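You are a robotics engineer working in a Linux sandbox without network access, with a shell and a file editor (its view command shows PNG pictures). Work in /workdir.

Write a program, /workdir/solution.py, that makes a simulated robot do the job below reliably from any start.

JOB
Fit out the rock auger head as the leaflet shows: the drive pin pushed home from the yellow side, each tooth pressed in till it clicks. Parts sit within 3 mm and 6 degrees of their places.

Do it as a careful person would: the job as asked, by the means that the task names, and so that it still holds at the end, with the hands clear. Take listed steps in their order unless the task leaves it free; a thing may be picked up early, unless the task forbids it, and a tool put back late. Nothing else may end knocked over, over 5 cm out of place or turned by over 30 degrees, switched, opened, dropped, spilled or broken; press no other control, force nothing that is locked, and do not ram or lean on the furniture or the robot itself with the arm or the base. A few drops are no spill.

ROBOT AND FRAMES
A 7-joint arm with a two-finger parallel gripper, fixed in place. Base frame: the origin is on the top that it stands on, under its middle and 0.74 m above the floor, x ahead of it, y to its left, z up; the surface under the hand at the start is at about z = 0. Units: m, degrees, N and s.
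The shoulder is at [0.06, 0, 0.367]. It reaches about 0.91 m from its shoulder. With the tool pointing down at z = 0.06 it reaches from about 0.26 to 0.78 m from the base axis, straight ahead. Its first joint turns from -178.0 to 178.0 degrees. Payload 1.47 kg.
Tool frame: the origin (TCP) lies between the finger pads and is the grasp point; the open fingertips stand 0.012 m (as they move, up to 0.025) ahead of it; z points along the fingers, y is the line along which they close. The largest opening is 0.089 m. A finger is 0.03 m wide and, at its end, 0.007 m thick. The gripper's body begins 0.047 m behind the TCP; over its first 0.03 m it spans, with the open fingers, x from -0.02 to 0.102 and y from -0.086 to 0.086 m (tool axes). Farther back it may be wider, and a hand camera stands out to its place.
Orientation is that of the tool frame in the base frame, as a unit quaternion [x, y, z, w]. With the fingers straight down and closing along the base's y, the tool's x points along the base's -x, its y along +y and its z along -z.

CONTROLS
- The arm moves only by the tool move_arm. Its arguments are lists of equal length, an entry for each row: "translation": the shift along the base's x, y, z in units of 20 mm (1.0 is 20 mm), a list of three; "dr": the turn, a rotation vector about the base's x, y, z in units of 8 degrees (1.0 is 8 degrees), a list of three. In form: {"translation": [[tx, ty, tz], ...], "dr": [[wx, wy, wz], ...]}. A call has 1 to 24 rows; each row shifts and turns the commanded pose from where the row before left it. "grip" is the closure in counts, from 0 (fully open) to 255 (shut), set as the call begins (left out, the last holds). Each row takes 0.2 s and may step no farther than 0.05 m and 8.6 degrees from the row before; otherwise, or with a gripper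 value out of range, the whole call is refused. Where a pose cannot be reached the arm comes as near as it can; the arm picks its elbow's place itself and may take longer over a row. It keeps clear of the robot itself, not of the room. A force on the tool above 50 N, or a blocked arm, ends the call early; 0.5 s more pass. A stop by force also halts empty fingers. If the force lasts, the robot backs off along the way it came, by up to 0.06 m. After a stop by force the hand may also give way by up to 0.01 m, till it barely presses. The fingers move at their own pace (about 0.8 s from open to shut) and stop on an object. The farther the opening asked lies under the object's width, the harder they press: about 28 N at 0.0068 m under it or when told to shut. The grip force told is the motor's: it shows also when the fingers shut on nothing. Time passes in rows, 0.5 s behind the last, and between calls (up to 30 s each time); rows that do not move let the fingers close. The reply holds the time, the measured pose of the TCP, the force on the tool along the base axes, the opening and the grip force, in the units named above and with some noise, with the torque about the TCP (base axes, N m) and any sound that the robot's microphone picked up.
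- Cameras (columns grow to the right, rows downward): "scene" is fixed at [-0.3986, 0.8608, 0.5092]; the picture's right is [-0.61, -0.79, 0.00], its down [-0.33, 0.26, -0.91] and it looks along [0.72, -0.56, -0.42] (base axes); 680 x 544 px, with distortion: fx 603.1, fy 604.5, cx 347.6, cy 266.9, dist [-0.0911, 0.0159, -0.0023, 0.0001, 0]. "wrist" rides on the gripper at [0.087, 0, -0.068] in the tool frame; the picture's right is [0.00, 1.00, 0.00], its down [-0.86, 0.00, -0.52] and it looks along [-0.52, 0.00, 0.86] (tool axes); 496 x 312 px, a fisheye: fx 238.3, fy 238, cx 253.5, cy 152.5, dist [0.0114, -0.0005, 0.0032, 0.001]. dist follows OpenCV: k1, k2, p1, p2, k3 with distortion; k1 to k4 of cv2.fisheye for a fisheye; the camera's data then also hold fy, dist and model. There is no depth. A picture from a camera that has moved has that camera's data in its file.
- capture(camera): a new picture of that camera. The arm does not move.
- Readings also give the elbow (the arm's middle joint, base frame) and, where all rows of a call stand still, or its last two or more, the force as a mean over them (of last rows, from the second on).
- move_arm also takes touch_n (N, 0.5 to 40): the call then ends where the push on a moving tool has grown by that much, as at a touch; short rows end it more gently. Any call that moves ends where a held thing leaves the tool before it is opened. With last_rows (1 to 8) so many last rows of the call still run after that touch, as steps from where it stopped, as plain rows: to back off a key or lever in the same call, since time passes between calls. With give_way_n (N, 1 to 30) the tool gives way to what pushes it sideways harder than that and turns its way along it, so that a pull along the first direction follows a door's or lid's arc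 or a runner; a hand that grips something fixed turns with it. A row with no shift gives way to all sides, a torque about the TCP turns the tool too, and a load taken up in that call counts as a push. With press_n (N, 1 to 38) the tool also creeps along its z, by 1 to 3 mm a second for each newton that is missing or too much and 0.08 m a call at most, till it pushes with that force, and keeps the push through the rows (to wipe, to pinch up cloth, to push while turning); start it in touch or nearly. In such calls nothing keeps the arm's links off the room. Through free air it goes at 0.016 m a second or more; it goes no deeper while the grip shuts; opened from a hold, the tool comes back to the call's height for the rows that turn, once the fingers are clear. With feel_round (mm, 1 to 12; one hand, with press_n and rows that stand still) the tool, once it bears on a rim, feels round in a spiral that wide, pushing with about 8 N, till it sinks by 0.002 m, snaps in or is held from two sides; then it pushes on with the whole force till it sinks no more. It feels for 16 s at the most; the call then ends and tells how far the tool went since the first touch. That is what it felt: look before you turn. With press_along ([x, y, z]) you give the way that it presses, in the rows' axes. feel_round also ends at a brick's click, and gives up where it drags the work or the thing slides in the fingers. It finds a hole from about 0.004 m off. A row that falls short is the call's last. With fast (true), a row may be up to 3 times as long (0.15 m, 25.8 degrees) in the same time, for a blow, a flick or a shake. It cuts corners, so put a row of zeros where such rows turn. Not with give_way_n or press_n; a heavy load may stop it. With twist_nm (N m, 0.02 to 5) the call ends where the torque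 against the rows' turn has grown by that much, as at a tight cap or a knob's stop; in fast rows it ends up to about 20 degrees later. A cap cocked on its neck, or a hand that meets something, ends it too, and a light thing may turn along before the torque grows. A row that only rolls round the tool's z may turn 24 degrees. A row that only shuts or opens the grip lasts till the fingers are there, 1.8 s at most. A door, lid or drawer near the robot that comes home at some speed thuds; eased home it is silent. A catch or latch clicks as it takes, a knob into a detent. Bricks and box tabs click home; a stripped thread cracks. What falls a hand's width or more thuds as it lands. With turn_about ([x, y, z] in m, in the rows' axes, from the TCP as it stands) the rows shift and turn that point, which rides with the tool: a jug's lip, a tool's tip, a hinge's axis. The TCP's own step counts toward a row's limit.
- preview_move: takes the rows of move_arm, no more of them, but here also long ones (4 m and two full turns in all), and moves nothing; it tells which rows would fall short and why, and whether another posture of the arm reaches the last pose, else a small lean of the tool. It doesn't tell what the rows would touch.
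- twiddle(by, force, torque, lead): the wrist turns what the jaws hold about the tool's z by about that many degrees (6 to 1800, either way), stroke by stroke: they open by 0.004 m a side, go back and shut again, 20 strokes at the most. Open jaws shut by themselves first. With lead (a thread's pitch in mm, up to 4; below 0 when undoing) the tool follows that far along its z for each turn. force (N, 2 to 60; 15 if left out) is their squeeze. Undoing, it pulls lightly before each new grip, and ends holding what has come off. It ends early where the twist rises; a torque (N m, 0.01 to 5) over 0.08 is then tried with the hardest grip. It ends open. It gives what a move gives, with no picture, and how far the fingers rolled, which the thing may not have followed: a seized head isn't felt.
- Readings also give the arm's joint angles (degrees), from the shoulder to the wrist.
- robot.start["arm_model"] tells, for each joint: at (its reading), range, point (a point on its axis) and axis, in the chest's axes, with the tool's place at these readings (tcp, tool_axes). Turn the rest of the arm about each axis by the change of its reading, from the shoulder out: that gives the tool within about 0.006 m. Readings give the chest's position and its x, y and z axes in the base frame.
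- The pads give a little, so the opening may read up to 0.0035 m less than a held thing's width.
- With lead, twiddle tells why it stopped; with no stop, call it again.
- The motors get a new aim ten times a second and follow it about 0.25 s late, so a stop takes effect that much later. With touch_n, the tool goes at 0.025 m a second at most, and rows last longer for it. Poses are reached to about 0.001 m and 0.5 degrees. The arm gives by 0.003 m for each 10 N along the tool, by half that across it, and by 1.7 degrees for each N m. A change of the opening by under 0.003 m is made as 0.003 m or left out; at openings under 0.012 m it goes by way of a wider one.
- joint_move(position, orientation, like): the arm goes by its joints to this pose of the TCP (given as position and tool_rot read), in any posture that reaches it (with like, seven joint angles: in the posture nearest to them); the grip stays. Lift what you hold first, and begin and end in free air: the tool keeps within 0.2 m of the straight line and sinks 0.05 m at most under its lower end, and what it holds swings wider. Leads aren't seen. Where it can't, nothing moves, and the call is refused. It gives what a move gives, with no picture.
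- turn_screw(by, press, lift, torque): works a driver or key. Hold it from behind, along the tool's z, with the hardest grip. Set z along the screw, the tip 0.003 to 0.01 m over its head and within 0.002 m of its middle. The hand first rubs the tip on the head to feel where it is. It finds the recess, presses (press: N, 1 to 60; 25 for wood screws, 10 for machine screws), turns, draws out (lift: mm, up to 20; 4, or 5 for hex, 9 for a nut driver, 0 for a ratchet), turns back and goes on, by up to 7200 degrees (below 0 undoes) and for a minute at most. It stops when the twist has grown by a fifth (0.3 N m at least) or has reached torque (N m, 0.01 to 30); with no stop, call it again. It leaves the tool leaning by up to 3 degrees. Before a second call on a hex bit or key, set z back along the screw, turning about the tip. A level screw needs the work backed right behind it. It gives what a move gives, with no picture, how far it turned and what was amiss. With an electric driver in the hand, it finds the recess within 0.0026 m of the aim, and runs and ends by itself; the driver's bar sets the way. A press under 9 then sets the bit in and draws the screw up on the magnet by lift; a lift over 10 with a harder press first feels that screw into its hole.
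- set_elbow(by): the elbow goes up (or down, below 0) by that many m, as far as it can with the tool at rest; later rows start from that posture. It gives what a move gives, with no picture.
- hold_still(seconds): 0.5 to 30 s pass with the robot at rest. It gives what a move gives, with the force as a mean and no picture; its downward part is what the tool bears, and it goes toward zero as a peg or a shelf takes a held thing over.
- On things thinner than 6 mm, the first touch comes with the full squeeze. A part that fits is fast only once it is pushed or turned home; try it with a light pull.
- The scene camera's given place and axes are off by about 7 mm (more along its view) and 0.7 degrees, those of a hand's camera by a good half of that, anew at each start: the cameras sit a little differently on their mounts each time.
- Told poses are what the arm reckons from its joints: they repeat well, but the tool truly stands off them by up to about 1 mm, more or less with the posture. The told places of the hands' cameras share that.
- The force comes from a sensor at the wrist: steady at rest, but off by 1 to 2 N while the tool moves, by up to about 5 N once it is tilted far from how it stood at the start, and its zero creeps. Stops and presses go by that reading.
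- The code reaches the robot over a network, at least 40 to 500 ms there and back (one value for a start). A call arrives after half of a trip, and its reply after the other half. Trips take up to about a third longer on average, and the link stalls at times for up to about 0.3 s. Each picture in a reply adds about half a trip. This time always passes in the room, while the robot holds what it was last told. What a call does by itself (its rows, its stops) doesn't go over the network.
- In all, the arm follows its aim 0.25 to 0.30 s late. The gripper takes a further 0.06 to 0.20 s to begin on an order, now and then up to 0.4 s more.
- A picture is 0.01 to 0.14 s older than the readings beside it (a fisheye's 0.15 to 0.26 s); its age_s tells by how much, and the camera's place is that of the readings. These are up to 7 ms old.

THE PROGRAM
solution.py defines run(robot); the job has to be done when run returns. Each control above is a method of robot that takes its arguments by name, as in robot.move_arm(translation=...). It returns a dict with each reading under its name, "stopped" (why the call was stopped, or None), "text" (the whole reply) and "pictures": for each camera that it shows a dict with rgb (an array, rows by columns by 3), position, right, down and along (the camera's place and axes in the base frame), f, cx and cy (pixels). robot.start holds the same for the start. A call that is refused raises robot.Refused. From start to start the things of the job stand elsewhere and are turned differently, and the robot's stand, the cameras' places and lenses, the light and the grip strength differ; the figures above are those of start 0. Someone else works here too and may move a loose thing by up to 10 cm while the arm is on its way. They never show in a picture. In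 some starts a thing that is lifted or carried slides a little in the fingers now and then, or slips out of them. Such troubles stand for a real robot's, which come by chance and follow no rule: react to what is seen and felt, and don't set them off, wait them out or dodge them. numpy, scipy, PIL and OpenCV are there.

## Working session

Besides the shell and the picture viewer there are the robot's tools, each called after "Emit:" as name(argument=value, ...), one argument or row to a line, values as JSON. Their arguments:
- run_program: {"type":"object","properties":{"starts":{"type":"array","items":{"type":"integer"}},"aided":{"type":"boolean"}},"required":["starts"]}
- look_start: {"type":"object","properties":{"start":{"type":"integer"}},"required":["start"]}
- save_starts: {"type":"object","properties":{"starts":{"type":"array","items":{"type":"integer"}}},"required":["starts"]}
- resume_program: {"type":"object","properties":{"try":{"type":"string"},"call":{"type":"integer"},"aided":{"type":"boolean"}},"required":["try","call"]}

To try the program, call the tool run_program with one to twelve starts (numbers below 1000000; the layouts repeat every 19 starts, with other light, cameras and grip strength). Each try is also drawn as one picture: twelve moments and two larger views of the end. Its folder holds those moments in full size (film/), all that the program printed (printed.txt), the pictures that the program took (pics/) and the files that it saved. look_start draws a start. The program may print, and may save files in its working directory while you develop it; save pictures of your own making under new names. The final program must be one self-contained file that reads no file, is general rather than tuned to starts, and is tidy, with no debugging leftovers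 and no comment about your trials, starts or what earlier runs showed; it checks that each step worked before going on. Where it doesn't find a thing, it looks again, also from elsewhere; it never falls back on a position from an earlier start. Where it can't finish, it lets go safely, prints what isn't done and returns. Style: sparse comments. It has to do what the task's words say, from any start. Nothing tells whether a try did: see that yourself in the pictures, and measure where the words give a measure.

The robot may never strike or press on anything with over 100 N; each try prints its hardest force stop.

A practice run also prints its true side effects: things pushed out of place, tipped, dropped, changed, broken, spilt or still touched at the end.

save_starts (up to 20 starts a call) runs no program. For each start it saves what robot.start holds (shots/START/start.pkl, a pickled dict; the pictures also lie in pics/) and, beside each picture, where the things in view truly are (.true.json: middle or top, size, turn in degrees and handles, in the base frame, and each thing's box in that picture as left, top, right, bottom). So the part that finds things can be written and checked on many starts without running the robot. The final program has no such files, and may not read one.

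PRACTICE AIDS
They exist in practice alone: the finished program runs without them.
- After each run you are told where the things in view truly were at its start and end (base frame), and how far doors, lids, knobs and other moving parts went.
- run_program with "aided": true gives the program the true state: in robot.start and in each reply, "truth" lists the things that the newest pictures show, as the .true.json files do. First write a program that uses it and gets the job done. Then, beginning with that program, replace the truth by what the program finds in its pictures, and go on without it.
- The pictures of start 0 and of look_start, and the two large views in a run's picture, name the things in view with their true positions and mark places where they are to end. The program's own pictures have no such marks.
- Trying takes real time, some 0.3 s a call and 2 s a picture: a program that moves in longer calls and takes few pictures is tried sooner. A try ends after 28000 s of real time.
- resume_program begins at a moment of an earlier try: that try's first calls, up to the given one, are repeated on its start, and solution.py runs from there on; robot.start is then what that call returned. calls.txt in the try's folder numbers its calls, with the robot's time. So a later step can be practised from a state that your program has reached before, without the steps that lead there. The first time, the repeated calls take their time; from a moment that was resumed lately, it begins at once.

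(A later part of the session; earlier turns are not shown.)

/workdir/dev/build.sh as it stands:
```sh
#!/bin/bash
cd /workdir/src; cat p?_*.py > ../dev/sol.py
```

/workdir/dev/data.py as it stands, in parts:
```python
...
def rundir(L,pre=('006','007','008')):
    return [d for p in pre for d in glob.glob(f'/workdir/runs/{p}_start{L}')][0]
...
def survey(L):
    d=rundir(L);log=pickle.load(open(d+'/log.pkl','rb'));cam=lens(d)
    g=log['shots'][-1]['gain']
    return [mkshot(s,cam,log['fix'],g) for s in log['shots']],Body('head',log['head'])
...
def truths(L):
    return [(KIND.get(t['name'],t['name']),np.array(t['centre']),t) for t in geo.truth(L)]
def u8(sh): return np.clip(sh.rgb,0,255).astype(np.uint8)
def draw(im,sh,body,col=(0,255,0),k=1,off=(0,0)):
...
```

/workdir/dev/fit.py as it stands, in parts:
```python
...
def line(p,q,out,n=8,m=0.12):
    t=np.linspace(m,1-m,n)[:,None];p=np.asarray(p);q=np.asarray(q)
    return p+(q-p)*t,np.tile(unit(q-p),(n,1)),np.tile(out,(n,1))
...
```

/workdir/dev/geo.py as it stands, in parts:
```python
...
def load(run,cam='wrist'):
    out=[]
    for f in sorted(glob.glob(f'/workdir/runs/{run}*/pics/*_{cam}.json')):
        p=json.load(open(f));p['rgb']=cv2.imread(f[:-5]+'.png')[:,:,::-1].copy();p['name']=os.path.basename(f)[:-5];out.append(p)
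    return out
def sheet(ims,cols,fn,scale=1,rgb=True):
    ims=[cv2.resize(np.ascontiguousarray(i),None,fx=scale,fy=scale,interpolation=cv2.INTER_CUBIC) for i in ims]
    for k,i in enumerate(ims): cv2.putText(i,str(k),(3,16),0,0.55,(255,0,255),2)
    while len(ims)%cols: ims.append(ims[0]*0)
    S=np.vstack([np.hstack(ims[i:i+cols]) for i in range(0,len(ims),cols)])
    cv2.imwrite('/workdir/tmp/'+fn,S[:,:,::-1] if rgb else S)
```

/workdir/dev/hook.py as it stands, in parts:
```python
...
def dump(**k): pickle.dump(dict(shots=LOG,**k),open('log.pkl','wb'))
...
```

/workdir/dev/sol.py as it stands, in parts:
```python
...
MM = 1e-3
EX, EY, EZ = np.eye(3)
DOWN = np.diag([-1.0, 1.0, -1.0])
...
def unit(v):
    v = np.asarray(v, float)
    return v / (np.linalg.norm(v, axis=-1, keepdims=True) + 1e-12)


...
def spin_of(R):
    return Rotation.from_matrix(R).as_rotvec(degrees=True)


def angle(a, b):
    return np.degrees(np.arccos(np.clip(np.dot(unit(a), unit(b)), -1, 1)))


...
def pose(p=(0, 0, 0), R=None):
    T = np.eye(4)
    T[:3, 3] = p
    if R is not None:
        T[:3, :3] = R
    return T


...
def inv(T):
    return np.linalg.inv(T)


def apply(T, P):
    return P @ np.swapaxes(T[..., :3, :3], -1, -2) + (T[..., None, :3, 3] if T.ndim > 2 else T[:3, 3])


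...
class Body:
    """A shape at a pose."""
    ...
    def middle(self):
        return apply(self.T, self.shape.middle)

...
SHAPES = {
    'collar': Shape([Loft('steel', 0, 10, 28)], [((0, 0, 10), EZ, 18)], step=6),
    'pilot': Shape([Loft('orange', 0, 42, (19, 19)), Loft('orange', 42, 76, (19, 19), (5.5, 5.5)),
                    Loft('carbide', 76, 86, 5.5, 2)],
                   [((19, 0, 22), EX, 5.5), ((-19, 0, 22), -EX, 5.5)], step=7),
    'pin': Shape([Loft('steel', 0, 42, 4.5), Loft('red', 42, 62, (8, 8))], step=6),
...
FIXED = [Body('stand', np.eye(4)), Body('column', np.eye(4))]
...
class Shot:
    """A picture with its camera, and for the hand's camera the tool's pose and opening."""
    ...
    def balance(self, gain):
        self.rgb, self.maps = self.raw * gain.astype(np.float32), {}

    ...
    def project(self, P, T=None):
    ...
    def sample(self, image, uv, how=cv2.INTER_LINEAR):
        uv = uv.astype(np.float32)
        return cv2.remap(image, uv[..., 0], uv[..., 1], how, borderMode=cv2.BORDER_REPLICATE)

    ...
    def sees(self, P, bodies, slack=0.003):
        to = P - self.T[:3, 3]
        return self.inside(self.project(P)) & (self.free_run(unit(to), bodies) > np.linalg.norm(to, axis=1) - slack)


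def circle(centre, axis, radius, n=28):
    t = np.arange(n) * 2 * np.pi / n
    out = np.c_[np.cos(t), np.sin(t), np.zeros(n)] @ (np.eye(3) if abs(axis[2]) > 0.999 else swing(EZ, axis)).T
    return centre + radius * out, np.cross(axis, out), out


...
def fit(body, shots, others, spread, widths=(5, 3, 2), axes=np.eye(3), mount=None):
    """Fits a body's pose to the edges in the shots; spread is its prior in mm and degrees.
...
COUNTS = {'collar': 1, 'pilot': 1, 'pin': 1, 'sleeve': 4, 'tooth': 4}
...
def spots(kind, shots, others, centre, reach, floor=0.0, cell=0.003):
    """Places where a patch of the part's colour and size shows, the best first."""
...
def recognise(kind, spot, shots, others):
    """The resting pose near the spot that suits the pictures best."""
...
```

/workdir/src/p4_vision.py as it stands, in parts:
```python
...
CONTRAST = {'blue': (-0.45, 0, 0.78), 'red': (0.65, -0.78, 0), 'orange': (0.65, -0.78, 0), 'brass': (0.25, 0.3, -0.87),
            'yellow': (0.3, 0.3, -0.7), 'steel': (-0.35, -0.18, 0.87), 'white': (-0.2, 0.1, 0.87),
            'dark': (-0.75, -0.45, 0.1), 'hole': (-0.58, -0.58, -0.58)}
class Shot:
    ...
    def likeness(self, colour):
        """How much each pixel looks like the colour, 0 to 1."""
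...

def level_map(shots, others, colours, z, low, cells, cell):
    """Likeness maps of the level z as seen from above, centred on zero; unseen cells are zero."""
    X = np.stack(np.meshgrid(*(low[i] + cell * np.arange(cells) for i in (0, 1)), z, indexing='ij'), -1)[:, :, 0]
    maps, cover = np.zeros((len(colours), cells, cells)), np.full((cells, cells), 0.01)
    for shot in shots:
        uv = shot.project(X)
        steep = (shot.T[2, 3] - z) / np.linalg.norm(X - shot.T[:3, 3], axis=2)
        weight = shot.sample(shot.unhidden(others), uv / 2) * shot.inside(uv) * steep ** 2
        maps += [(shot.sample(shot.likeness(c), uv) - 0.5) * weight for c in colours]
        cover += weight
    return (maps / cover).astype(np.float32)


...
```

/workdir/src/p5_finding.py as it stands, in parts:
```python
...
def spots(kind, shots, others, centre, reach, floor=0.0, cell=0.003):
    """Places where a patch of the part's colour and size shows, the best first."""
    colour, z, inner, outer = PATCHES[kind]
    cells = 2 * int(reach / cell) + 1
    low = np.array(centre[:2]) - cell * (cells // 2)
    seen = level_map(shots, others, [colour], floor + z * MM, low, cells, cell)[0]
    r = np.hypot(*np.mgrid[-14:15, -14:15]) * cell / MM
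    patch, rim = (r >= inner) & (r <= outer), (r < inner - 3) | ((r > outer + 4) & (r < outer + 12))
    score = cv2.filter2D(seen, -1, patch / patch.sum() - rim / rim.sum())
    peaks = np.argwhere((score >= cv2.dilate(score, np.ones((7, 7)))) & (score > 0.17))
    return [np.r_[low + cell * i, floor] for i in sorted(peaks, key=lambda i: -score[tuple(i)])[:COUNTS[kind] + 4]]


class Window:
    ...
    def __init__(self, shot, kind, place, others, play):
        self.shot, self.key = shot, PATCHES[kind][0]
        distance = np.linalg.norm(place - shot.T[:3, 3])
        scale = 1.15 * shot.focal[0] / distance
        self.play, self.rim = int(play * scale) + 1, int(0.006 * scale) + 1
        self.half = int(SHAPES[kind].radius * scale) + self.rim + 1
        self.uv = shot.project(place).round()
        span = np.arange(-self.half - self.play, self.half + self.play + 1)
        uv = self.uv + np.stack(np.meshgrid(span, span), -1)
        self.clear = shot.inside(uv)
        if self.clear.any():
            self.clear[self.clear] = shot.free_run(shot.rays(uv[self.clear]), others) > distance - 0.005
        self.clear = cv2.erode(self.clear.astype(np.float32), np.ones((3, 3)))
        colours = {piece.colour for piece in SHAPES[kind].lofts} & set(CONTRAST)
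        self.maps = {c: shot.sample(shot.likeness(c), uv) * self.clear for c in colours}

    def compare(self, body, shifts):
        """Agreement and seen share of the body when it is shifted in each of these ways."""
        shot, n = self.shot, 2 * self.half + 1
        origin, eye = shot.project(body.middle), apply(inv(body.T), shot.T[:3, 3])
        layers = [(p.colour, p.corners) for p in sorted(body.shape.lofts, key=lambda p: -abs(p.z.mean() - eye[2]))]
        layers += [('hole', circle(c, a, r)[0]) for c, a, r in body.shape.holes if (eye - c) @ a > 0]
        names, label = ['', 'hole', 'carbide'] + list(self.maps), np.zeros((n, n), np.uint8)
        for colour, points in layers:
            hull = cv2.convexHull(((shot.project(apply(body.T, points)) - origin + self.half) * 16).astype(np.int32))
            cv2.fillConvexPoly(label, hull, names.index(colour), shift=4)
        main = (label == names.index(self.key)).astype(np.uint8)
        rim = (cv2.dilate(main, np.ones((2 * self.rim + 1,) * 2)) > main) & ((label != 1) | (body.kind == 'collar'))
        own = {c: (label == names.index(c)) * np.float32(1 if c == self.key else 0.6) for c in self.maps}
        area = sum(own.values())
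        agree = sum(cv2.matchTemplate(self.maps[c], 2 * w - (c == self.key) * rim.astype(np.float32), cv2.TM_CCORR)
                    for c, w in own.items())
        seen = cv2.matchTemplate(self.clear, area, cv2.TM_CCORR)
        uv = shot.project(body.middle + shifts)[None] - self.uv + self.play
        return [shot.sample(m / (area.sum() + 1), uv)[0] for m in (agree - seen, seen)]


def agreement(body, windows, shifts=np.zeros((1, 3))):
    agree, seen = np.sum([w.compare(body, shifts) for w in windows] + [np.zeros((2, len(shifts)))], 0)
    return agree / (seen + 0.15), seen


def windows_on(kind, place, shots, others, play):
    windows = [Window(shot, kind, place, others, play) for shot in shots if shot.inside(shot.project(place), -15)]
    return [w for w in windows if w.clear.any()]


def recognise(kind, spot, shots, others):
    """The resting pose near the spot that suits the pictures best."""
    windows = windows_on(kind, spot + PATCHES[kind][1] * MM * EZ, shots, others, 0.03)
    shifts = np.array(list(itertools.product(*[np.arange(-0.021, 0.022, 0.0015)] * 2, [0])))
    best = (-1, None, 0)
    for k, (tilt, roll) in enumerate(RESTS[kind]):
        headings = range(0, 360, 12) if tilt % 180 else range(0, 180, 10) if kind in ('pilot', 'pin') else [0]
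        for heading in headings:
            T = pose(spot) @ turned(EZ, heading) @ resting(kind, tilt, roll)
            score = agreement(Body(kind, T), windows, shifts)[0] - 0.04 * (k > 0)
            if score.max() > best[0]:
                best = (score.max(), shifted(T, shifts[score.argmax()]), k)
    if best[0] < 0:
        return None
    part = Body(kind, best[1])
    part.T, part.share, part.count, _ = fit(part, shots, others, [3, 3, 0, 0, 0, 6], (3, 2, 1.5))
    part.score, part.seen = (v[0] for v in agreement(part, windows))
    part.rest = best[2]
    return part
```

View /workdir/tmp/a.png

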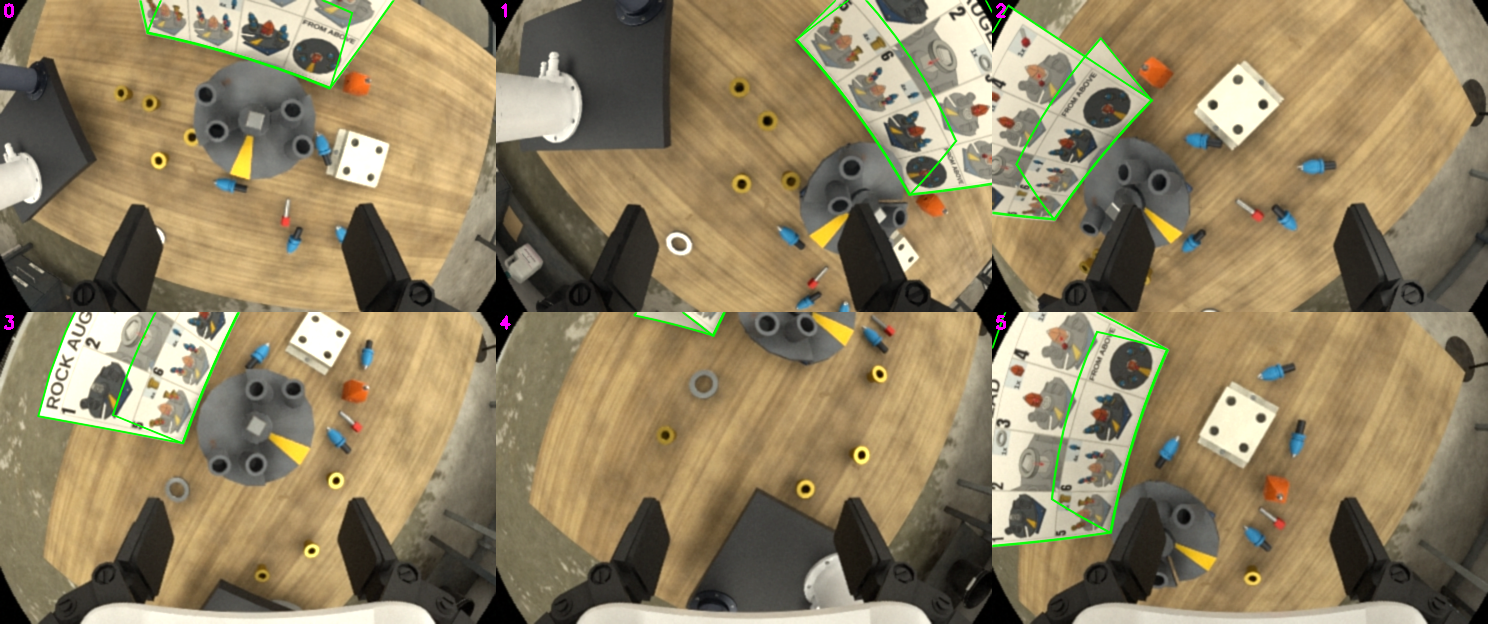

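```bash
cd /workdir/dev; cat > t_parts.py <<'E'
from data import *
import time,sys
F=pickle.load(open('fix.pkl','rb'));out={}
Ls=[int(a) for a in sys.argv[1:]] or range(19)
for L in Ls:
    sh,h=survey(L);t=time.time()
    others=[h,Body('leaflet',F[L][0]),Body('block',F[L][1])]
    tr=truths(L);line=[];out[L]=[]
    for kind in COUNTS:
        c=[recognise(kind,s,sh,others+FIXED) for s in spots(kind,sh,others,h.T[:3,3],0.55)]
        c=sorted([p for p in c if p],key=lambda p:-p.score)
        for n,p in enumerate(c):
            e=min([t[1]-p.middle for t in tr if t[0]==kind]+[np.ones(3)],key=np.linalg.norm)*1e3
            ok=np.linalg.norm(e)<15
            line.append('%s%s %.2f/%.2f%s%s'%('' if ok else '!',kind[:2],p.score,p.share,' r%d'%p.rest if p.rest else '',' %.1f'%np.hypot(*e[:2]) if ok else ''))
            if n<COUNTS[kind]: out[L].append((kind,p.T))
    print(L,'%.0fs'%(time.time()-t),' | '.join(line),flush=True)
if len(Ls)==19: pickle.dump(out,open('parts.pkl','wb'))
E
python t_parts.py
```

```text
0 9s co 0.39/0.80 1.1 | pi 0.80/0.96 1.1 | !pi 0.42/0.09 | !pi 0.27/0.43 r1 | !pi 0.24/0.00 r1 | pi 0.21/0.73 1.7 | !pi 0.00/0.00 | sl 0.70/0.94 1.7 | sl 0.66/0.94 2.2 | sl 0.65/0.95 2.1 | sl 0.44/0.93 1.5 | !to 0.41/0.46 | to 0.40/0.90 2.3 | to 0.36/0.94 0.8 | to 0.30/0.87 1.9 | to 0.24/0.92 0.3 | !to 0.00/0.00 | !to -0.00/0.00 | !to -0.00/0.00
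1 10s co 0.34/0.79 1.8 | pi 0.83/0.83 2.9 | !pi 0.46/0.85 | !pi 0.29/0.10 | !pi 0.29/0.10 | !pi 0.24/0.19 r1 | pi 0.04/0.77 2.4 | sl 0.70/0.94 1.7 | sl 0.70/0.93 2.4 | sl 0.67/0.96 1.7 | sl 0.59/0.96 2.2 | to 0.43/0.85 1.6 | to 0.43/0.87 1.7 | to 0.40/0.90 1.9 | !to 0.37/0.36 | to 0.24/0.86 2.1 | !to -0.00/0.00 | !to -0.02/0.00
2 8s co 0.41/0.79 1.9 | !co -0.00/0.00 | pi 0.81/0.86 1.3 | !pi 0.27/0.33 | pi 0.11/0.66 1.6 | sl 0.75/0.98 0.6 | sl 0.72/0.93 1.3 | sl 0.68/0.98 2.2 | sl 0.55/0.95 0.9 | to 0.49/0.78 1.0 | !to 0.46/0.48 | to 0.42/0.87 1.4 | to 0.38/0.82 2.4 | to 0.31/0.83 1.3 | !to -0.00/0.00 | !to -0.02/0.17
3 8s co 0.30/0.76 0.1 | pi 0.82/0.92 0.4 | !pi 0.75/0.08 | !pi 0.41/0.54 | pi 0.11/0.77 1.7 | !pi -0.00/0.00 | sl 0.72/0.94 0.7 | sl 0.71/0.99 0.4 | sl 0.70/0.99 0.8 | sl 0.62/0.99 0.6 | to 0.53/0.89 2.1 | to 0.49/0.94 0.2 | to 0.47/0.92 2.1 | !to 0.39/0.20 | to 0.33/0.87 0.9 | !to -0.02/0.00
4 7s co 0.19/0.76 1.6 | pi 0.64/0.85 1.6 | !pi 0.64/0.00 | !pi 0.41/0.06 | pi 0.18/0.73 0.6 | !pi 0.11/0.00 | sl 0.69/0.96 0.8 | sl 0.67/0.96 1.1 | sl 0.61/0.94 1.4 | sl 0.61/0.97 1.4 | !to 0.49/0.19 | to 0.46/0.89 1.5 | to 0.37/0.91 0.8 | to 0.35/0.81 0.7 | to 0.27/0.83 1.2 | !to 0.16/0.06 | !to 0.05/0.27 | !to 0.01/0.09
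5 8s co 0.46/0.84 0.7 | pi 0.66/0.92 0.4 | !pi 0.64/0.70 | !pi 0.33/0.23 r1 | pi 0.10/0.73 0.3 | sl 0.72/0.98 0.8 | sl 0.69/0.97 1.4 | sl 0.67/0.95 1.0 | sl 0.56/0.97 1.0 | to 0.55/0.91 0.6 | to 0.48/0.91 1.3 | to 0.45/0.93 1.7 | to 0.31/0.92 0.8 | !to -0.00/0.00
6 8s co 0.24/0.68 2.5 | pi 0.84/0.96 1.4 | !pi 0.70/0.00 | !pi 0.60/0.12 | !pi 0.33/0.20 | pi 0.02/0.76 2.3 | sl 0.71/0.94 1.7 | sl 0.71/0.91 2.4 | sl 0.67/0.93 1.2 | sl 0.57/0.92 1.8 | to 0.52/0.91 2.4 | to 0.50/0.87 1.0 | to 0.42/0.87 1.6 | !to 0.39/0.37 | to 0.34/0.81 1.2 | !to -0.00/0.00
7 10s co 0.25/0.81 0.6 | pi 0.82/0.94 0.7 | !pi 0.60/0.51 | !pi 0.40/0.09 | !pi 0.34/0.24 | !pi 0.19/0.21 r1 | pi 0.17/0.69 1.8 | sl 0.74/0.98 0.2 | sl 0.70/0.94 1.2 | sl 0.69/0.94 0.3 | sl 0.61/0.89 1.3 | to 0.47/0.91 0.6 | to 0.37/0.92 0.9 | to 0.23/0.85 1.7 | to 0.22/0.92 1.7 | !to -0.00/0.25
8 8s co 0.35/0.79 2.4 | pi 0.84/0.92 2.7 | !pi 0.61/0.07 | !pi 0.36/0.26 | pi 0.06/0.73 2.5 | !pi 0.01/0.00 | sl 0.70/0.88 3.7 | sl 0.65/0.84 1.6 | sl 0.61/0.85 3.3 | sl 0.60/0.87 3.2 | to 0.45/0.90 2.9 | to 0.44/0.75 1.9 | to 0.43/0.80 2.7 | to 0.32/0.85 3.9 | !to 0.29/0.23 r1 | !to -0.00/0.00
9 9s co 0.48/0.85 0.6 | pi 0.76/0.98 0.7 | !pi 0.30/0.20 | !pi 0.22/0.25 r1 | pi 0.09/0.70 1.1 | sl 0.70/0.98 0.6 | sl 0.68/0.93 0.7 | sl 0.64/0.95 0.9 | sl 0.63/0.92 0.3 | to 0.50/0.96 2.4 | to 0.48/0.87 0.8 | !to 0.38/0.92 | to 0.30/0.87 0.7 | !to 0.00/0.00 | !to -0.00/0.00 | !to -0.00/0.00
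10 8s co 0.06/0.75 0.5 | pi 0.78/0.92 0.5 | !pi 0.13/0.10 | !pi 0.13/0.67 r1 | pi 0.09/0.79 3.4 | !pi 0.04/0.12 | !pi 0.02/0.00 | sl 0.70/0.91 1.0 | sl 0.61/0.95 1.2 | sl 0.56/0.83 1.2 | sl 0.51/0.93 0.5 | !to 0.52/0.26 | !to 0.49/0.12 r1 | to 0.47/0.85 0.9 | to 0.41/0.88 0.7 | !to 0.40/0.34 r1 | to 0.35/0.95 0.3 | to 0.13/0.85 0.4 | !to 0.01/0.14
11 9s co 0.31/0.82 0.5 | pi 0.64/0.89 2.1 | !pi 0.30/0.19 r1 | pi 0.19/0.76 1.7 | !pi 0.09/0.67 r1 | !pi 0.00/0.00 | sl 0.56/0.96 1.4 | sl 0.50/0.90 0.7 | sl 0.42/0.93 0.6 | sl 0.29/0.85 1.3 | !sl 0.00/0.00 | to 0.46/0.91 1.2 | to 0.43/0.89 1.4 | to 0.36/0.91 1.1 | to 0.34/0.89 1.9 | !to -0.00/0.00
12 9s co 0.39/0.84 0.8 | pi 0.84/0.95 2.5 | !pi 0.20/0.17 | pi 0.10/0.67 1.0 | !pi -0.00/0.00 | !pi -0.02/0.25 | sl 0.65/0.98 1.1 | sl 0.61/0.94 1.4 | sl 0.41/0.87 2.4 | sl 0.30/0.83 2.2 | to 0.48/0.85 1.4 | to 0.38/0.84 2.3 | to 0.37/0.85 3.3 | to 0.29/0.82 3.9 | !to -0.00/0.00 | !to -0.00/0.47 | !to -0.13/0.00
13 8s co 0.14/0.69 1.0 | pi 0.82/0.92 1.0 | pi 0.15/0.62 3.0 | !pi 0.00/0.00 | !pi 0.00/0.00 | sl 0.71/0.95 0.9 | sl 0.70/0.96 0.7 | sl 0.66/0.98 1.3 | sl 0.66/0.98 1.3 | !sl 0.00/0.00 | !sl 0.00/0.00 | to 0.54/0.86 1.1 | to 0.46/0.94 0.5 | to 0.40/0.91 1.0 | to 0.32/0.89 1.5 | !to 0.03/0.28 | !to 0.00/0.00 | !to -0.00/0.00 | !to -0.00/0.00
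14 8s co 0.34/0.85 1.2 | pi 0.83/0.93 1.3 | pi 0.27/0.84 0.7 | !pi 0.16/0.40 | !pi -0.00/0.00 | !pi -0.00/0.00 | sl 0.74/0.94 1.0 | sl 0.69/0.95 1.8 | sl 0.65/0.97 0.4 | sl 0.52/0.90 0.5 | to 0.51/0.86 0.3 | to 0.45/0.91 0.7 | to 0.38/0.85 1.0 | to 0.28/0.96 2.3 | !to 0.00/0.00 | !to -0.00/0.00
15 8s co 0.29/0.81 0.7 | pi 0.75/0.92 0.7 | !pi 0.71/0.23 | !pi 0.45/0.20 | pi 0.14/0.61 1.4 | !pi -0.00/0.00 | sl 0.75/0.98 0.4 | sl 0.74/0.98 0.7 | sl 0.68/1.00 0.9 | sl 0.58/0.93 1.5 | !to 0.59/0.15 r1 | to 0.50/0.93 0.6 | to 0.49/0.95 1.3 | to 0.45/0.92 0.4 | to 0.37/0.93 0.7 | !to -0.00/0.00 | !to -0.00/0.00 | !to -0.01/0.22
16 9s co 0.30/0.80 1.1 | pi 0.83/0.96 0.9 | !pi 0.57/0.44 | !pi 0.45/0.17 | !pi 0.11/0.86 r1 | pi 0.10/0.64 1.1 | sl 0.72/0.97 1.0 | sl 0.69/0.98 0.8 | sl 0.60/0.95 0.6 | sl 0.55/0.96 0.3 | to 0.59/0.91 1.8 | to 0.46/0.84 0.8 | to 0.43/0.87 1.0 | to 0.29/0.90 1.4 | !to 0.00/0.00 | !to 0.00/0.00 | !to 0.00/0.00 | !to -0.00/0.00
17 10s co 0.26/0.80 1.4 | pi 0.82/0.93 1.9 | !pi 0.51/0.79 | !pi 0.28/0.11 | pi 0.09/0.66 1.8 | !pi 0.08/0.00 | sl 0.74/0.96 2.0 | sl 0.71/0.92 1.4 | sl 0.53/0.87 1.2 | sl 0.47/0.86 1.3 | !sl 0.00/0.00 | to 0.48/0.90 1.5 | to 0.47/0.92 2.3 | to 0.37/0.81 0.8 | to 0.33/0.84 1.3 | !to -0.00/0.00 | !to -0.00/0.00
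18 9s co 0.17/0.72 2.1 | pi 0.81/0.91 2.6 | !pi 0.10/0.02 | pi 0.08/0.77 2.5 | !pi -0.00/0.00 | !pi -0.00/0.00 | !pi -0.03/0.04 | sl 0.74/0.97 2.6 | sl 0.72/0.96 1.3 | sl 0.70/0.98 2.0 | sl 0.70/0.98 0.8 | to 0.59/0.94 3.3 | to 0.49/0.94 1.0 | to 0.37/0.92 2.3 | to 0.37/0.83 2.8 | !to 0.19/0.21 | !to 0.00/0.00 | !to -0.00/0.00 | !to -0.00/0.00
```

```bash
cd /workdir/dev; cat > t_dbg.py <<'E'
from data import *
F=pickle.load(open('fix.pkl','rb'))
def crop(s,b,half=24,k=5,col=(0,255,0),im=None):
    uv=s.project(b.middle).round().astype(int);off=uv-half
    big=cv2.copyMakeBorder(u8(s) if im is None else im,300,300,300,300,0)
    if np.abs(uv-s.centre).max()>400: return np.zeros((2*half*k,)*2+(3,),np.uint8)
    c=cv2.resize(big[off[1]+300:off[1]+300+2*half,off[0]+300:off[0]+300+2*half],None,fx=k,fy=k,interpolation=cv2.INTER_CUBIC)
    return draw(c,s,b,col,k,off) if col else c
if __name__=='__main__':
  ims=[]
  for L,kind in ((3,'pin'),(15,'tooth')):
    sh,h=survey(L);others=[h,Body('leaflet',F[L][0]),Body('block',F[L][1])]
    c=[recognise(kind,s,sh,others+FIXED) for s in spots(kind,sh,others,h.T[:3,3],0.55)]
    c=sorted([p for p in c if p],key=lambda p:-p.score)
    for p in (c[0],c[2]):
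        print(p.middle,p.seen,p.score);ims+=[crop(s,p,k=4) for s in sh]
  geo.sheet(ims,7,'a.png')
E
python t_dbg.py
```

```text
[0.05 0.6  0.01] 0.4834326058626175 0.7463482754332261
[0.37 0.03 0.01] 4.148970246315002 0.1077257690783421
[0.   0.68 0.04] 0.28198960423469555 0.5866277845542129
[0.35 0.31 0.01] 4.147779867053032 0.4927400476116
```

View /workdir/tmp/a.png

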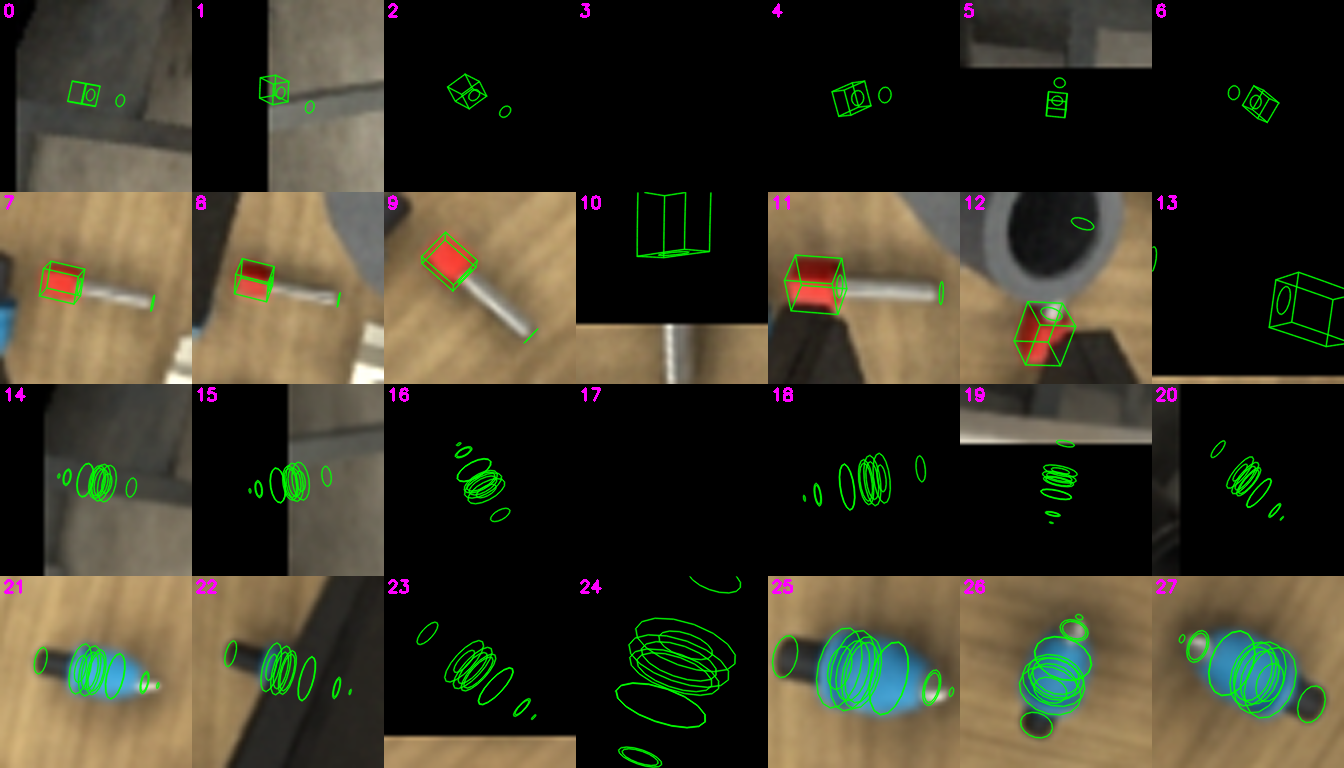

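```bash
cd /workdir/dev; cat > t_close.py <<'E'
from data import *
from t_dbg import crop
P=pickle.load(open('parts.pkl','rb'))
x=np.load('x_head2.npy')[:6];print(x)
pics=geo.load('004');shots=[]
log=pickle.load(open(rundir(0)+'/log.pkl','rb'));print(log['fix'][:3,3]*1e3,spin_of(log['fix'][:3,:3]))
for p in pics:
    s=Shot(p);s.T=s.told@log['fix'];s.balance(log['shots'][-1]['gain']);shots.append(s)
    print(p['name'],s.T[:3,3]*1e3,s.T[:3,2])
for t in truths(0): print(t[0],t[1]*1e3,t[2]['size'],t[2]['yaw'],t[2]['tilt'],t[2]['foot_top_z'])
E
python t_close.py
```

```text
[-1.66 -3.77 -6.02 -0.1   0.12  0.16]
[-1.71 -4.11 -5.64] [-0.18  0.13  0.16]
000_wrist [173.17 432.38 417.2 ] [ 0.52  0.   -0.85]
006_wrist [116.07 577.78 168.47] [ 0.24 -0.14 -0.96]
012_wrist [157.51 638.53 151.63] [-0.   -0.52 -0.86]
018_wrist [198.82 581.03 169.28] [-0.24 -0.14 -0.96]
024_wrist [223.   670.8  103.64] [-0.42 -0.72 -0.56]
030_wrist [137.15 435.78 157.63] [ 0.1  -0.17 -0.98]
036_wrist [154.59 491.43 135.91] [ 0.   -0.52 -0.85]
043_wrist [ 71.06 405.08 135.89] [ 0.52  0.   -0.85]
049_wrist [111.3  401.03 156.6 ] [ 0.72  0.32 -0.62]
055_wrist [180.3  586.17 157.33] [ 0.32 -0.71 -0.62]
061_wrist [227.32 480.39 224.26] [ 0.05 -0.1  -0.99]
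067_wrist [149.26 490.5  198.68] [ 0.49 -0.17 -0.85]
073_wrist [177.69 306.27 172.77] [ 0.02 -0.11 -0.99]
079_wrist [169.48 384.79 135.84] [ 0.07 -0.66 -0.75]
085_wrist [231.03 348.12 151.32] [-0.34 -0.4  -0.85]
092_wrist [125.23 284.5  162.88] [ 0.36  0.   -0.93]
098_wrist [234.15 205.89 331.18] [-0.1  -0.04 -0.99]
104_wrist [296.77 232.08 305.99] [-0.48 -0.2  -0.85]
110_wrist [244.2  280.33 306.31] [-0.18 -0.49 -0.85]
116_wrist [321.98 159.46 288.62] [-0.62  0.22 -0.75]
122_wrist [408.48 161.9  339.27] [-0.36 -0.   -0.93]
128_wrist [342.48  66.65 325.08] [-0.    0.52 -0.85]
133_wrist [440.44  62.79 285.04] [-0.55  0.55 -0.63]
138_wrist [424.35   4.97 522.78] [-0.52  0.   -0.85]
142_wrist [246.57 334.72 522.79] [-0.26 -0.45 -0.85]
146_wrist [100.2  546.93 423.42] [ 0.   -0.52 -0.86]
150_wrist [100.2  546.93 423.32] [ 0.   -0.52 -0.86]
153_wrist [100.2  546.93 423.32] [ 0.   -0.52 -0.86]
156_wrist [100.2  546.93 423.32] [ 0.   -0.52 -0.86]
160_wrist [100.2  546.93 423.22] [ 0.   -0.52 -0.86]
163_wrist [100.2  546.93 423.22] [ 0.   -0.52 -0.86]
166_wrist [100.2  546.93 423.22] [ 0.   -0.52 -0.86]
170_wrist [100.2  546.93 423.22] [ 0.   -0.52 -0.86]
sleeve [159. 555.  19.] [0.034, 0.034, 0.037] 27.0 0 [0.0, 0.037]
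sleeve [233. 683.  19.] [0.034, 0.034, 0.037] 161.0 0 [0.0, 0.037]
sleeve [427. 619.  19.] [0.034, 0.034, 0.037] -117.0 0 [0.0, 0.037]
sleeve [345. 678.  19.] [0.034, 0.034, 0.037] -144.0 0 [0.0, 0.037]
collar [156. 406.   5.] [0.056, 0.056, 0.01] -79.0 0 [0.0, 0.01]
pilot [239. 458.  43.] [0.038, 0.038, 0.086] -66.0 0 [0.0, 0.086]
pin [182. 285.   7.] [0.016, 0.016, 0.062] -84.0 86 [-0.003, 0.018]
tooth [341.  73.  13.] [0.028, 0.028, 0.074] 46.0 93 [-0.008, 0.034]
tooth [449. 267.  14.] [0.028, 0.028, 0.074] -167.0 93 [-0.007, 0.035]
tooth [381. 243.  13.] [0.028, 0.028, 0.074] 63.0 93 [-0.008, 0.034]
tooth [202. 193.  14.] [0.028, 0.028, 0.074] -67.0 93 [-0.003, 0.03]
leaflet [630. 363. 133.] [0.42, 0.193, 0.265] -83.0 0 [0.0, 0.265]
```

```bash
cd /workdir/dev; cat > t_close2.py <<'E'
from data import *
import sol
P=pickle.load(open('parts.pkl','rb'));F=pickle.load(open('fix.pkl','rb'))
log=pickle.load(open(rundir(0)+'/log.pkl','rb'));shots=[]
for p in geo.load('004')[1:23]:
    s=Shot(p);s.tool=s.told@inv(inv(pose([0.2671,0.4338,0.3467],DOWN))@Shot(geo.load('004')[0]).told);s.opening=0.0888
    s.T=s.told@log['fix'];s.balance(log['shots'][-1]['gain']);s.sharp=np.clip(p['rgb']*log['shots'][-1]['gain'],0,255).astype(np.uint8);shots.append(s)
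head=Body('head',log['head']);tr=truths(0)
parts=[Body(k,T) for k,T in P[0] if min(np.linalg.norm(t[1]-Body(k,T).middle) for t in tr)<.01]
def unrolled(b,s,half,k):
    # picture resampled on the plane through the part's axis, facing the camera
    a=b.axis;to=unit(s.T[:3,3]-b.middle);side=unit(np.cross(a,to))
    g=(np.arange(-half*k,half*k)+.5)/k*MM;g2=(np.arange(-26*k,26*k)+.5)/k*MM
    X=b.middle+g[None,:,None]*a+g2[:,None,None]*side
    im=s.sample(s.sharp,s.project(X),cv2.INTER_CUBIC)
    n=np.cross(a,side)
    for p in b.shape.lofts:
        for ring in p.rings:
            W=apply(b.T,ring);d=W-s.T[:3,3];W=s.T[:3,3]+d*(((b.middle-s.T[:3,3])@n)/(d@n))[:,None]
            uv=np.c_[(W-b.middle)@a/MM+half,(W-b.middle)@side/MM+26]*k-.5
            for q in uv: cv2.circle(im,tuple(np.round(q).astype(int)),1,(0,255,0),-1)
    return im
if __name__=='__main__':
  ims=[]
  for kind,idx in (('pin',0),('tooth',None),('sleeve',None),('pilot',0)):
    c=[b for b in parts if b.kind==kind]
    b=min(c,key=lambda b:np.linalg.norm(b.middle[:2]-({'tooth':[.202,.193],'sleeve':[.159,.555]}.get(kind,[0,0]))))
    near=[s for s in shots if np.linalg.norm(s.T[:3,3]-b.middle)<0.26 and s.sees(b.middle[None],[head]+FIXED)[0]]
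    b.T,sh,n,_=fit(b,near,[head]+FIXED,[3,3,2,3,3,3],(4,3,2,1.5))
    print(kind,b.middle*1e3,angle(b.axis,EZ),sh,n,len(near))
    near.sort(key=lambda s:np.linalg.norm(s.T[:3,3]-b.middle)+0.25*abs(unit(s.T[:3,3]-b.middle)@b.axis))
    ims+=[unrolled(b,s,50,5) for s in near[:3]]
  geo.sheet(ims,3,'a.png')
E
python t_close2.py
```

```text
Traceback (most recent call last):
  File "/workdir/dev/t_close2.py", line 27, in <module>
    b=min(c,key=lambda b:np.linalg.norm(b.middle[:2]-({'tooth':[.202,.193],'sleeve':[.159,.555]}.get(kind,[0,0]))))
ValueError: min() iterable argument is empty
```

View /workdir/tmp/a.png

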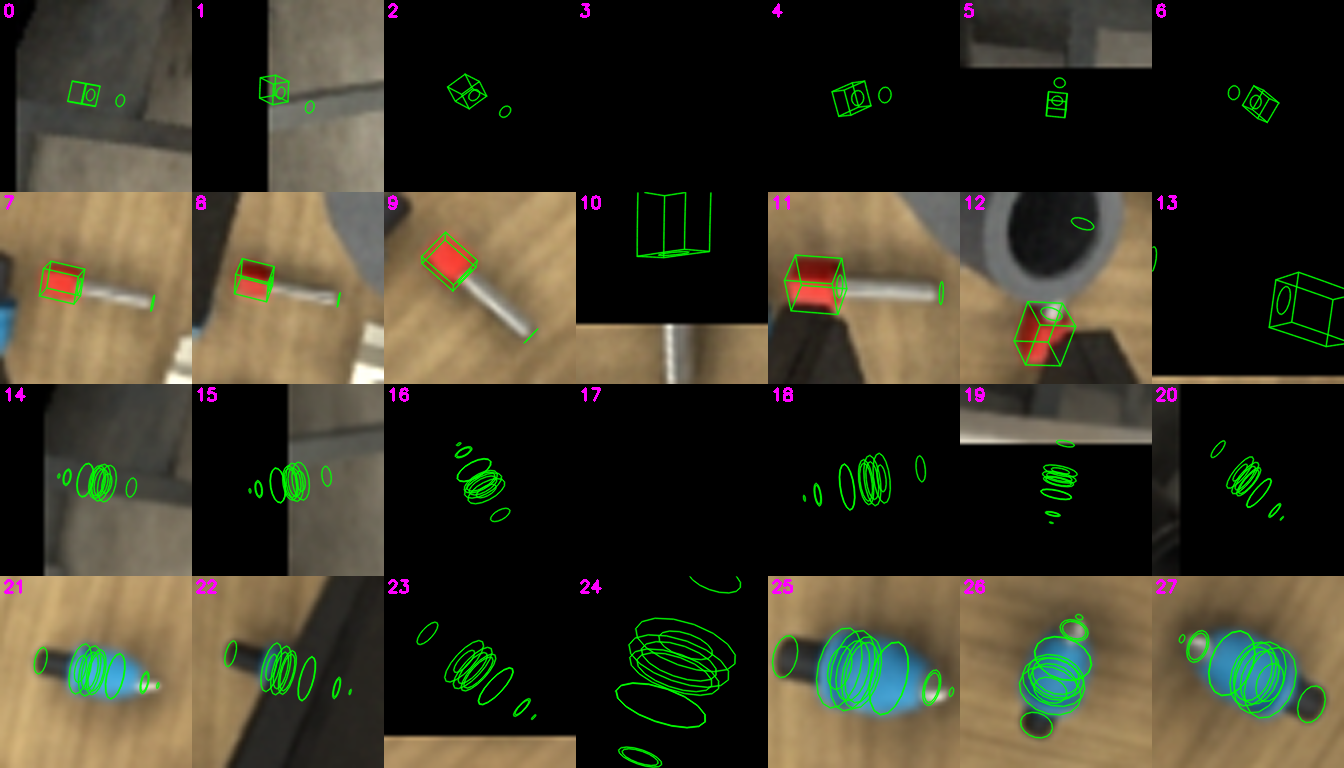

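```bash
cd /workdir/src; python - <<'E'
p='p4_vision.py';s=open(p).read()
s=s.replace('''def level_map(shots, others, colours, z, low, cells, cell):
    """Likeness maps of the level z as seen from above, centred on zero; unseen cells are zero."""''','''def level_map(shots, others, colours, z, low, cells, cell, bias=0.5):
    """Likeness maps of the level z as seen from above, less the bias; unseen cells are zero."""''')
s=s.replace("shot.likeness(c), uv) - 0.5) * weight","shot.likeness(c), uv) - bias) * weight")
open(p,'w').write(s)
p='p5_finding.py';s=open(p).read()
s=s.replace("low, cells, cell)[0]","low, cells, cell, 0)[0]")
a=s.index("    def compare");b=s.index("def windows_on")
s=s[:a]+'''    def compare(self, body, shifts):
        """For each shift of the body, as shares of its drawing: main colour met, spilt and seen; second colour met and seen."""
        shot, n = self.shot, 2 * self.half + 1
        origin, eye = shot.project(body.middle), apply(inv(body.T), shot.T[:3, 3])
        layers = [(p.colour, p.corners) for p in sorted(body.shape.lofts, key=lambda p: -abs(p.z.mean() - eye[2]))]
        layers += [('hole', circle(c, a, r)[0]) for c, a, r in body.shape.holes if (eye - c) @ a > 0]
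        label = np.zeros((n, n), np.uint8)
        for colour, points in layers:
            uv = shot.project(apply(body.T, points)) - origin + self.half
            hull = cv2.convexHull(((uv - 0.5 * unit(uv - uv.mean(0))) * 16).astype(np.int32))
            cv2.fillConvexPoly(label, hull, {self.key: 1, 'hole': 2, 'dark': 3, 'steel': 3, self.key: 1}.get(colour, 4), shift=4)
        main, second = (label == 1).astype(np.uint8), label == 3
        rim = (cv2.dilate(main, np.ones((2 * self.rim + 1,) * 2)) > main) & ((label != 2) | (body.kind == 'collar'))
        pairs = [(self.main, main), (self.main, rim), (self.clear, main), (self.second, second), (self.clear, second)]
        uv = shot.project(body.middle + shifts)[None] - self.uv + self.play
        return [shot.sample(cv2.matchTemplate(seen, drawn / np.float32(main.sum() + 1), cv2.TM_CCORR), uv)[0] for seen, drawn in pairs]


def agreement(body, windows, shifts=np.zeros((1, 3))):
    """How well the body suits the pictures (0 to 1), and in how many pictures' worth it is seen."""
    met, spilt, seen, second_met, second_seen = np.sum([w.compare(body, shifts) for w in windows] + [np.zeros((5, len(shifts)))], 0)
    return 2 * met / (met + spilt + seen + 0.1) * (0.7 + 0.3 * (second_met + 0.01) / (second_seen + 0.01)), seen


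'''+s[b:]
s=s.replace("{self.key: 1, 'hole': 2, 'dark': 3, 'steel': 3, self.key: 1}","{'hole': 2, 'dark': 3, 'steel': 3, self.key: 1}")
s=s.replace('''        colours = {piece.colour for piece in SHAPES[kind].lofts} & set(CONTRAST)
        self.maps = {c: shot.sample(shot.likeness(c), uv) * self.clear for c in colours}
''','''        self.main, self.second = (shot.sample(shot.likeness(c), uv) * self.clear for c in (self.key, SHAPES[kind].lofts[0].colour))
''')
s=s.replace("if best[0] < 0:","if best[0] < 0.25:")
open(p,'w').write(s)
E
cd ../dev; ./build.sh; sed -i 's/kind\[:2\]/kind[:3]/' t_parts.py; python t_parts.py; python t_close2.py
```

```text
0 8s col 0.82/0.80 1.1 | !col 0.52/0.38 | !col 0.41/0.14 | !col 0.34/0.18 | !col 0.23/0.21 | pil 0.94/0.96 1.1 | pin 0.67/0.73 1.6 | sle 0.92/0.94 1.7 | sle 0.92/0.94 2.2 | sle 0.91/0.95 2.1 | sle 0.83/0.92 1.3 | too 0.78/0.90 2.3 | too 0.78/0.94 0.7 | too 0.76/0.85 1.9 | too 0.73/0.92 0.2
1 8s col 0.83/0.79 1.8 | !col 0.55/0.17 | !col 0.51/0.21 | !col 0.51/0.21 | !col 0.21/0.21 | pil 0.95/0.83 2.9 | pin 0.62/0.77 2.4 | sle 0.91/0.96 1.7 | sle 0.91/0.93 2.4 | sle 0.89/0.96 2.2 | sle 0.88/0.94 1.7 | too 0.80/0.86 1.6 | too 0.78/0.90 1.9 | too 0.77/0.87 1.7 | too 0.74/0.85 2.0
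2 10s col 0.84/0.79 1.9 | !col 0.53/0.18 | !col 0.51/0.52 | !col 0.42/0.11 | !col 0.24/0.19 | pil 0.94/0.86 1.3 | !pil 0.48/0.00 | !pil 0.36/0.04 | pin 0.64/0.66 1.6 | !pin 0.42/0.00 | !pin 0.26/0.03 | sle 0.93/0.98 0.6 | sle 0.91/0.93 1.3 | sle 0.89/0.99 2.2 | sle 0.87/0.95 0.9 | too 0.81/0.78 1.0 | too 0.77/0.88 1.4 | too 0.76/0.82 2.4 | too 0.75/0.83 1.3
3 7s col 0.82/0.76 0.1 | !col 0.64/0.23 | !col 0.53/0.26 | !col 0.29/0.14 | !col 0.27/0.14 | pil 0.95/0.92 0.4 | pin 0.66/0.75 1.6 | sle 0.93/0.99 0.8 | sle 0.93/0.99 0.4 | sle 0.91/0.94 0.7 | sle 0.90/0.99 0.6 | too 0.84/0.94 0.2 | too 0.82/0.89 2.1 | too 0.80/0.92 2.1 | too 0.77/0.87 0.9
4 8s col 0.78/0.76 1.6 | !col 0.58/0.12 | !col 0.57/0.14 | !col 0.50/0.00 | !col 0.37/0.19 | pil 0.90/0.85 1.6 | pin 0.68/0.73 0.6 | sle 0.92/0.96 0.8 | sle 0.91/0.94 1.4 | sle 0.91/0.96 1.1 | sle 0.90/0.97 1.4 | too 0.79/0.89 1.5 | too 0.78/0.81 0.6 | too 0.77/0.91 0.8 | too 0.70/0.83 1.1
5 9s col 0.84/0.85 0.7 | !col 0.56/0.46 | !col 0.54/0.23 | !col 0.29/0.17 | !col 0.27/0.14 | pil 0.90/0.92 0.5 | !pil 0.43/0.02 | pin 0.64/0.73 0.3 | sle 0.93/0.98 0.8 | sle 0.92/0.95 1.0 | sle 0.92/0.97 1.4 | sle 0.87/0.97 1.0 | too 0.82/0.91 0.6 | too 0.80/0.93 1.7 | too 0.79/0.91 1.3 | too 0.76/0.92 0.8
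6 8s col 0.79/0.68 2.5 | !col 0.61/0.11 | !col 0.59/0.20 | !col 0.57/0.50 | !col 0.36/0.15 | pil 0.95/0.96 1.4 | pin 0.62/0.76 2.2 | sle 0.92/0.93 1.2 | sle 0.91/0.94 1.7 | sle 0.91/0.91 2.4 | sle 0.86/0.91 1.8 | too 0.84/0.87 1.0 | too 0.82/0.92 2.4 | too 0.78/0.87 1.6 | too 0.73/0.81 1.2
7 9s col 0.79/0.81 0.6 | !col 0.54/0.50 | !col 0.49/0.10 | !col 0.36/0.19 | !col 0.34/0.11 | pil 0.95/0.95 0.7 | pin 0.65/0.71 1.7 | sle 0.92/0.98 0.2 | sle 0.92/0.94 0.4 | sle 0.91/0.94 1.2 | sle 0.88/0.89 1.3 | too 0.81/0.91 0.6 | too 0.78/0.92 0.9 | too 0.73/0.84 1.6 | too 0.71/0.92 1.7
8 9s col 0.83/0.79 2.4 | !col 0.58/0.21 | !col 0.51/0.35 | !col 0.51/0.40 | !col 0.50/0.35 | pil 0.95/0.92 2.7 | pin 0.61/0.73 2.5 | sle 0.92/0.88 3.7 | sle 0.90/0.84 1.6 | sle 0.90/0.87 3.2 | sle 0.89/0.85 3.3 | too 0.81/0.90 2.9 | too 0.78/0.75 1.9 | too 0.76/0.80 2.7 | too 0.76/0.85 3.9
9 7s col 0.85/0.85 0.6 | !col 0.54/0.24 | !col 0.53/0.47 | !col 0.51/0.17 | !col 0.43/0.00 | pil 0.93/0.98 0.7 | pin 0.64/0.72 0.6 | sle 0.92/0.93 0.7 | sle 0.92/0.98 0.6 | sle 0.91/0.95 0.9 | sle 0.90/0.92 0.3 | too 0.81/0.96 2.4 | too 0.81/0.87 0.8 | !too 0.78/0.91 | too 0.74/0.87 0.7
10 9s col 0.74/0.75 0.5 | !col 0.59/0.26 | !col 0.58/0.23 | !col 0.35/0.21 | !col 0.30/0.16 | pil 0.94/0.92 0.5 | pin 0.60/0.80 3.4 | sle 0.92/0.91 1.0 | sle 0.88/0.95 1.2 | sle 0.86/0.93 0.5 | sle 0.85/0.83 1.2 | too 0.81/0.85 0.9 | too 0.78/0.88 0.6 | too 0.77/0.95 0.3 | too 0.69/0.84 0.5
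11 9s col 0.82/0.82 0.5 | !col 0.55/0.10 | !col 0.50/0.17 | !col 0.33/0.09 | !col 0.28/0.11 | pil 0.90/0.88 2.1 | pin 0.69/0.76 1.6 | sle 0.89/0.96 1.4 | sle 0.87/0.90 0.7 | sle 0.85/0.93 0.6 | sle 0.79/0.85 1.3 | too 0.81/0.91 1.2 | too 0.78/0.89 1.4 | too 0.77/0.90 1.1 | too 0.74/0.87 1.9
12 8s col 0.82/0.84 0.8 | !col 0.50/0.45 | !col 0.31/0.25 | !col 0.27/0.15 | !col 0.24/0.21 | pil 0.94/0.95 2.5 | pin 0.63/0.67 0.9 | sle 0.89/0.94 1.4 | sle 0.88/0.98 1.1 | sle 0.84/0.87 2.4 | sle 0.80/0.83 2.2 | too 0.82/0.85 1.4 | too 0.78/0.84 2.3 | too 0.75/0.85 3.3 | too 0.72/0.82 3.9
13 8s col 0.76/0.69 1.0 | !col 0.49/0.28 | !col 0.47/0.30 | !col 0.33/0.11 | !col 0.31/0.14 | pil 0.95/0.96 0.9 | pin 0.66/0.62 3.0 | sle 0.91/0.95 0.9 | sle 0.91/0.96 0.7 | sle 0.90/0.98 1.3 | sle 0.90/0.98 1.3 | too 0.83/0.86 1.1 | too 0.82/0.94 0.5 | too 0.77/0.91 1.0 | too 0.76/0.89 1.5
14 8s col 0.83/0.85 1.2 | !col 0.58/0.21 | !col 0.53/0.10 | !col 0.49/0.41 | !col 0.32/0.16 | pil 0.95/0.93 1.3 | pin 0.71/0.84 0.7 | sle 0.93/0.95 1.8 | sle 0.91/0.94 1.0 | sle 0.90/0.97 0.5 | sle 0.85/0.91 0.6 | too 0.83/0.87 0.3 | too 0.78/0.85 1.1 | too 0.78/0.90 0.5 | too 0.75/0.96 2.4
15 8s col 0.82/0.80 0.8 | !col 0.61/0.00 | !col 0.54/0.34 | !col 0.52/0.39 | !col 0.33/0.08 | pil 0.93/0.92 0.7 | pin 0.66/0.62 1.4 | sle 0.92/0.98 0.4 | sle 0.92/0.97 0.7 | sle 0.91/1.00 0.9 | sle 0.87/0.93 1.5 | too 0.83/0.93 0.6 | too 0.81/0.92 0.4 | too 0.79/0.95 1.3 | too 0.78/0.92 0.7
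16 8s col 0.81/0.80 1.1 | !col 0.59/0.14 | !col 0.59/0.14 | !col 0.55/0.40 | !col 0.55/0.24 | pil 0.95/0.96 0.9 | pin 0.64/0.64 1.1 | sle 0.91/0.98 0.8 | sle 0.89/0.97 1.0 | sle 0.88/0.95 0.6 | sle 0.87/0.96 0.3 | too 0.84/0.91 1.8 | too 0.82/0.83 0.8 | too 0.79/0.87 1.0 | too 0.76/0.90 1.5
17 8s col 0.82/0.80 1.4 | !col 0.39/0.10 | !col 0.39/0.26 | !col 0.34/0.23 | !col 0.33/0.18 | pil 0.95/0.93 1.9 | pin 0.62/0.66 1.8 | sle 0.92/0.96 2.0 | sle 0.87/0.92 1.4 | sle 0.85/0.87 1.2 | sle 0.85/0.86 1.3 | too 0.82/0.92 2.3 | too 0.80/0.90 1.5 | too 0.76/0.82 0.9 | too 0.73/0.84 1.3
18 9s col 0.77/0.72 2.1 | !col 0.56/0.30 | !col 0.30/0.16 | !col 0.29/0.16 | !col 0.28/0.10 | pil 0.94/0.91 2.6 | pin 0.64/0.77 2.5 | sle 0.93/0.95 1.3 | sle 0.93/0.97 2.6 | sle 0.93/0.98 2.0 | sle 0.91/0.98 0.8 | too 0.83/0.94 3.3 | too 0.80/0.94 1.0 | too 0.79/0.93 2.2 | too 0.76/0.83 2.8
pin [181.64 285.39   7.34] 86.09576237223826 0.6023294509151415 362 7
tooth [201.24 192.37  12.56] 92.57578252109943 0.8733333333333333 262 3
sleeve [157.85 556.07  17.38] 0.3588839313536118 0.8788927335640139 508 8
pilot [238.76 458.86  44.48] 1.190191832066463 0.7793468667255075 883 11
```

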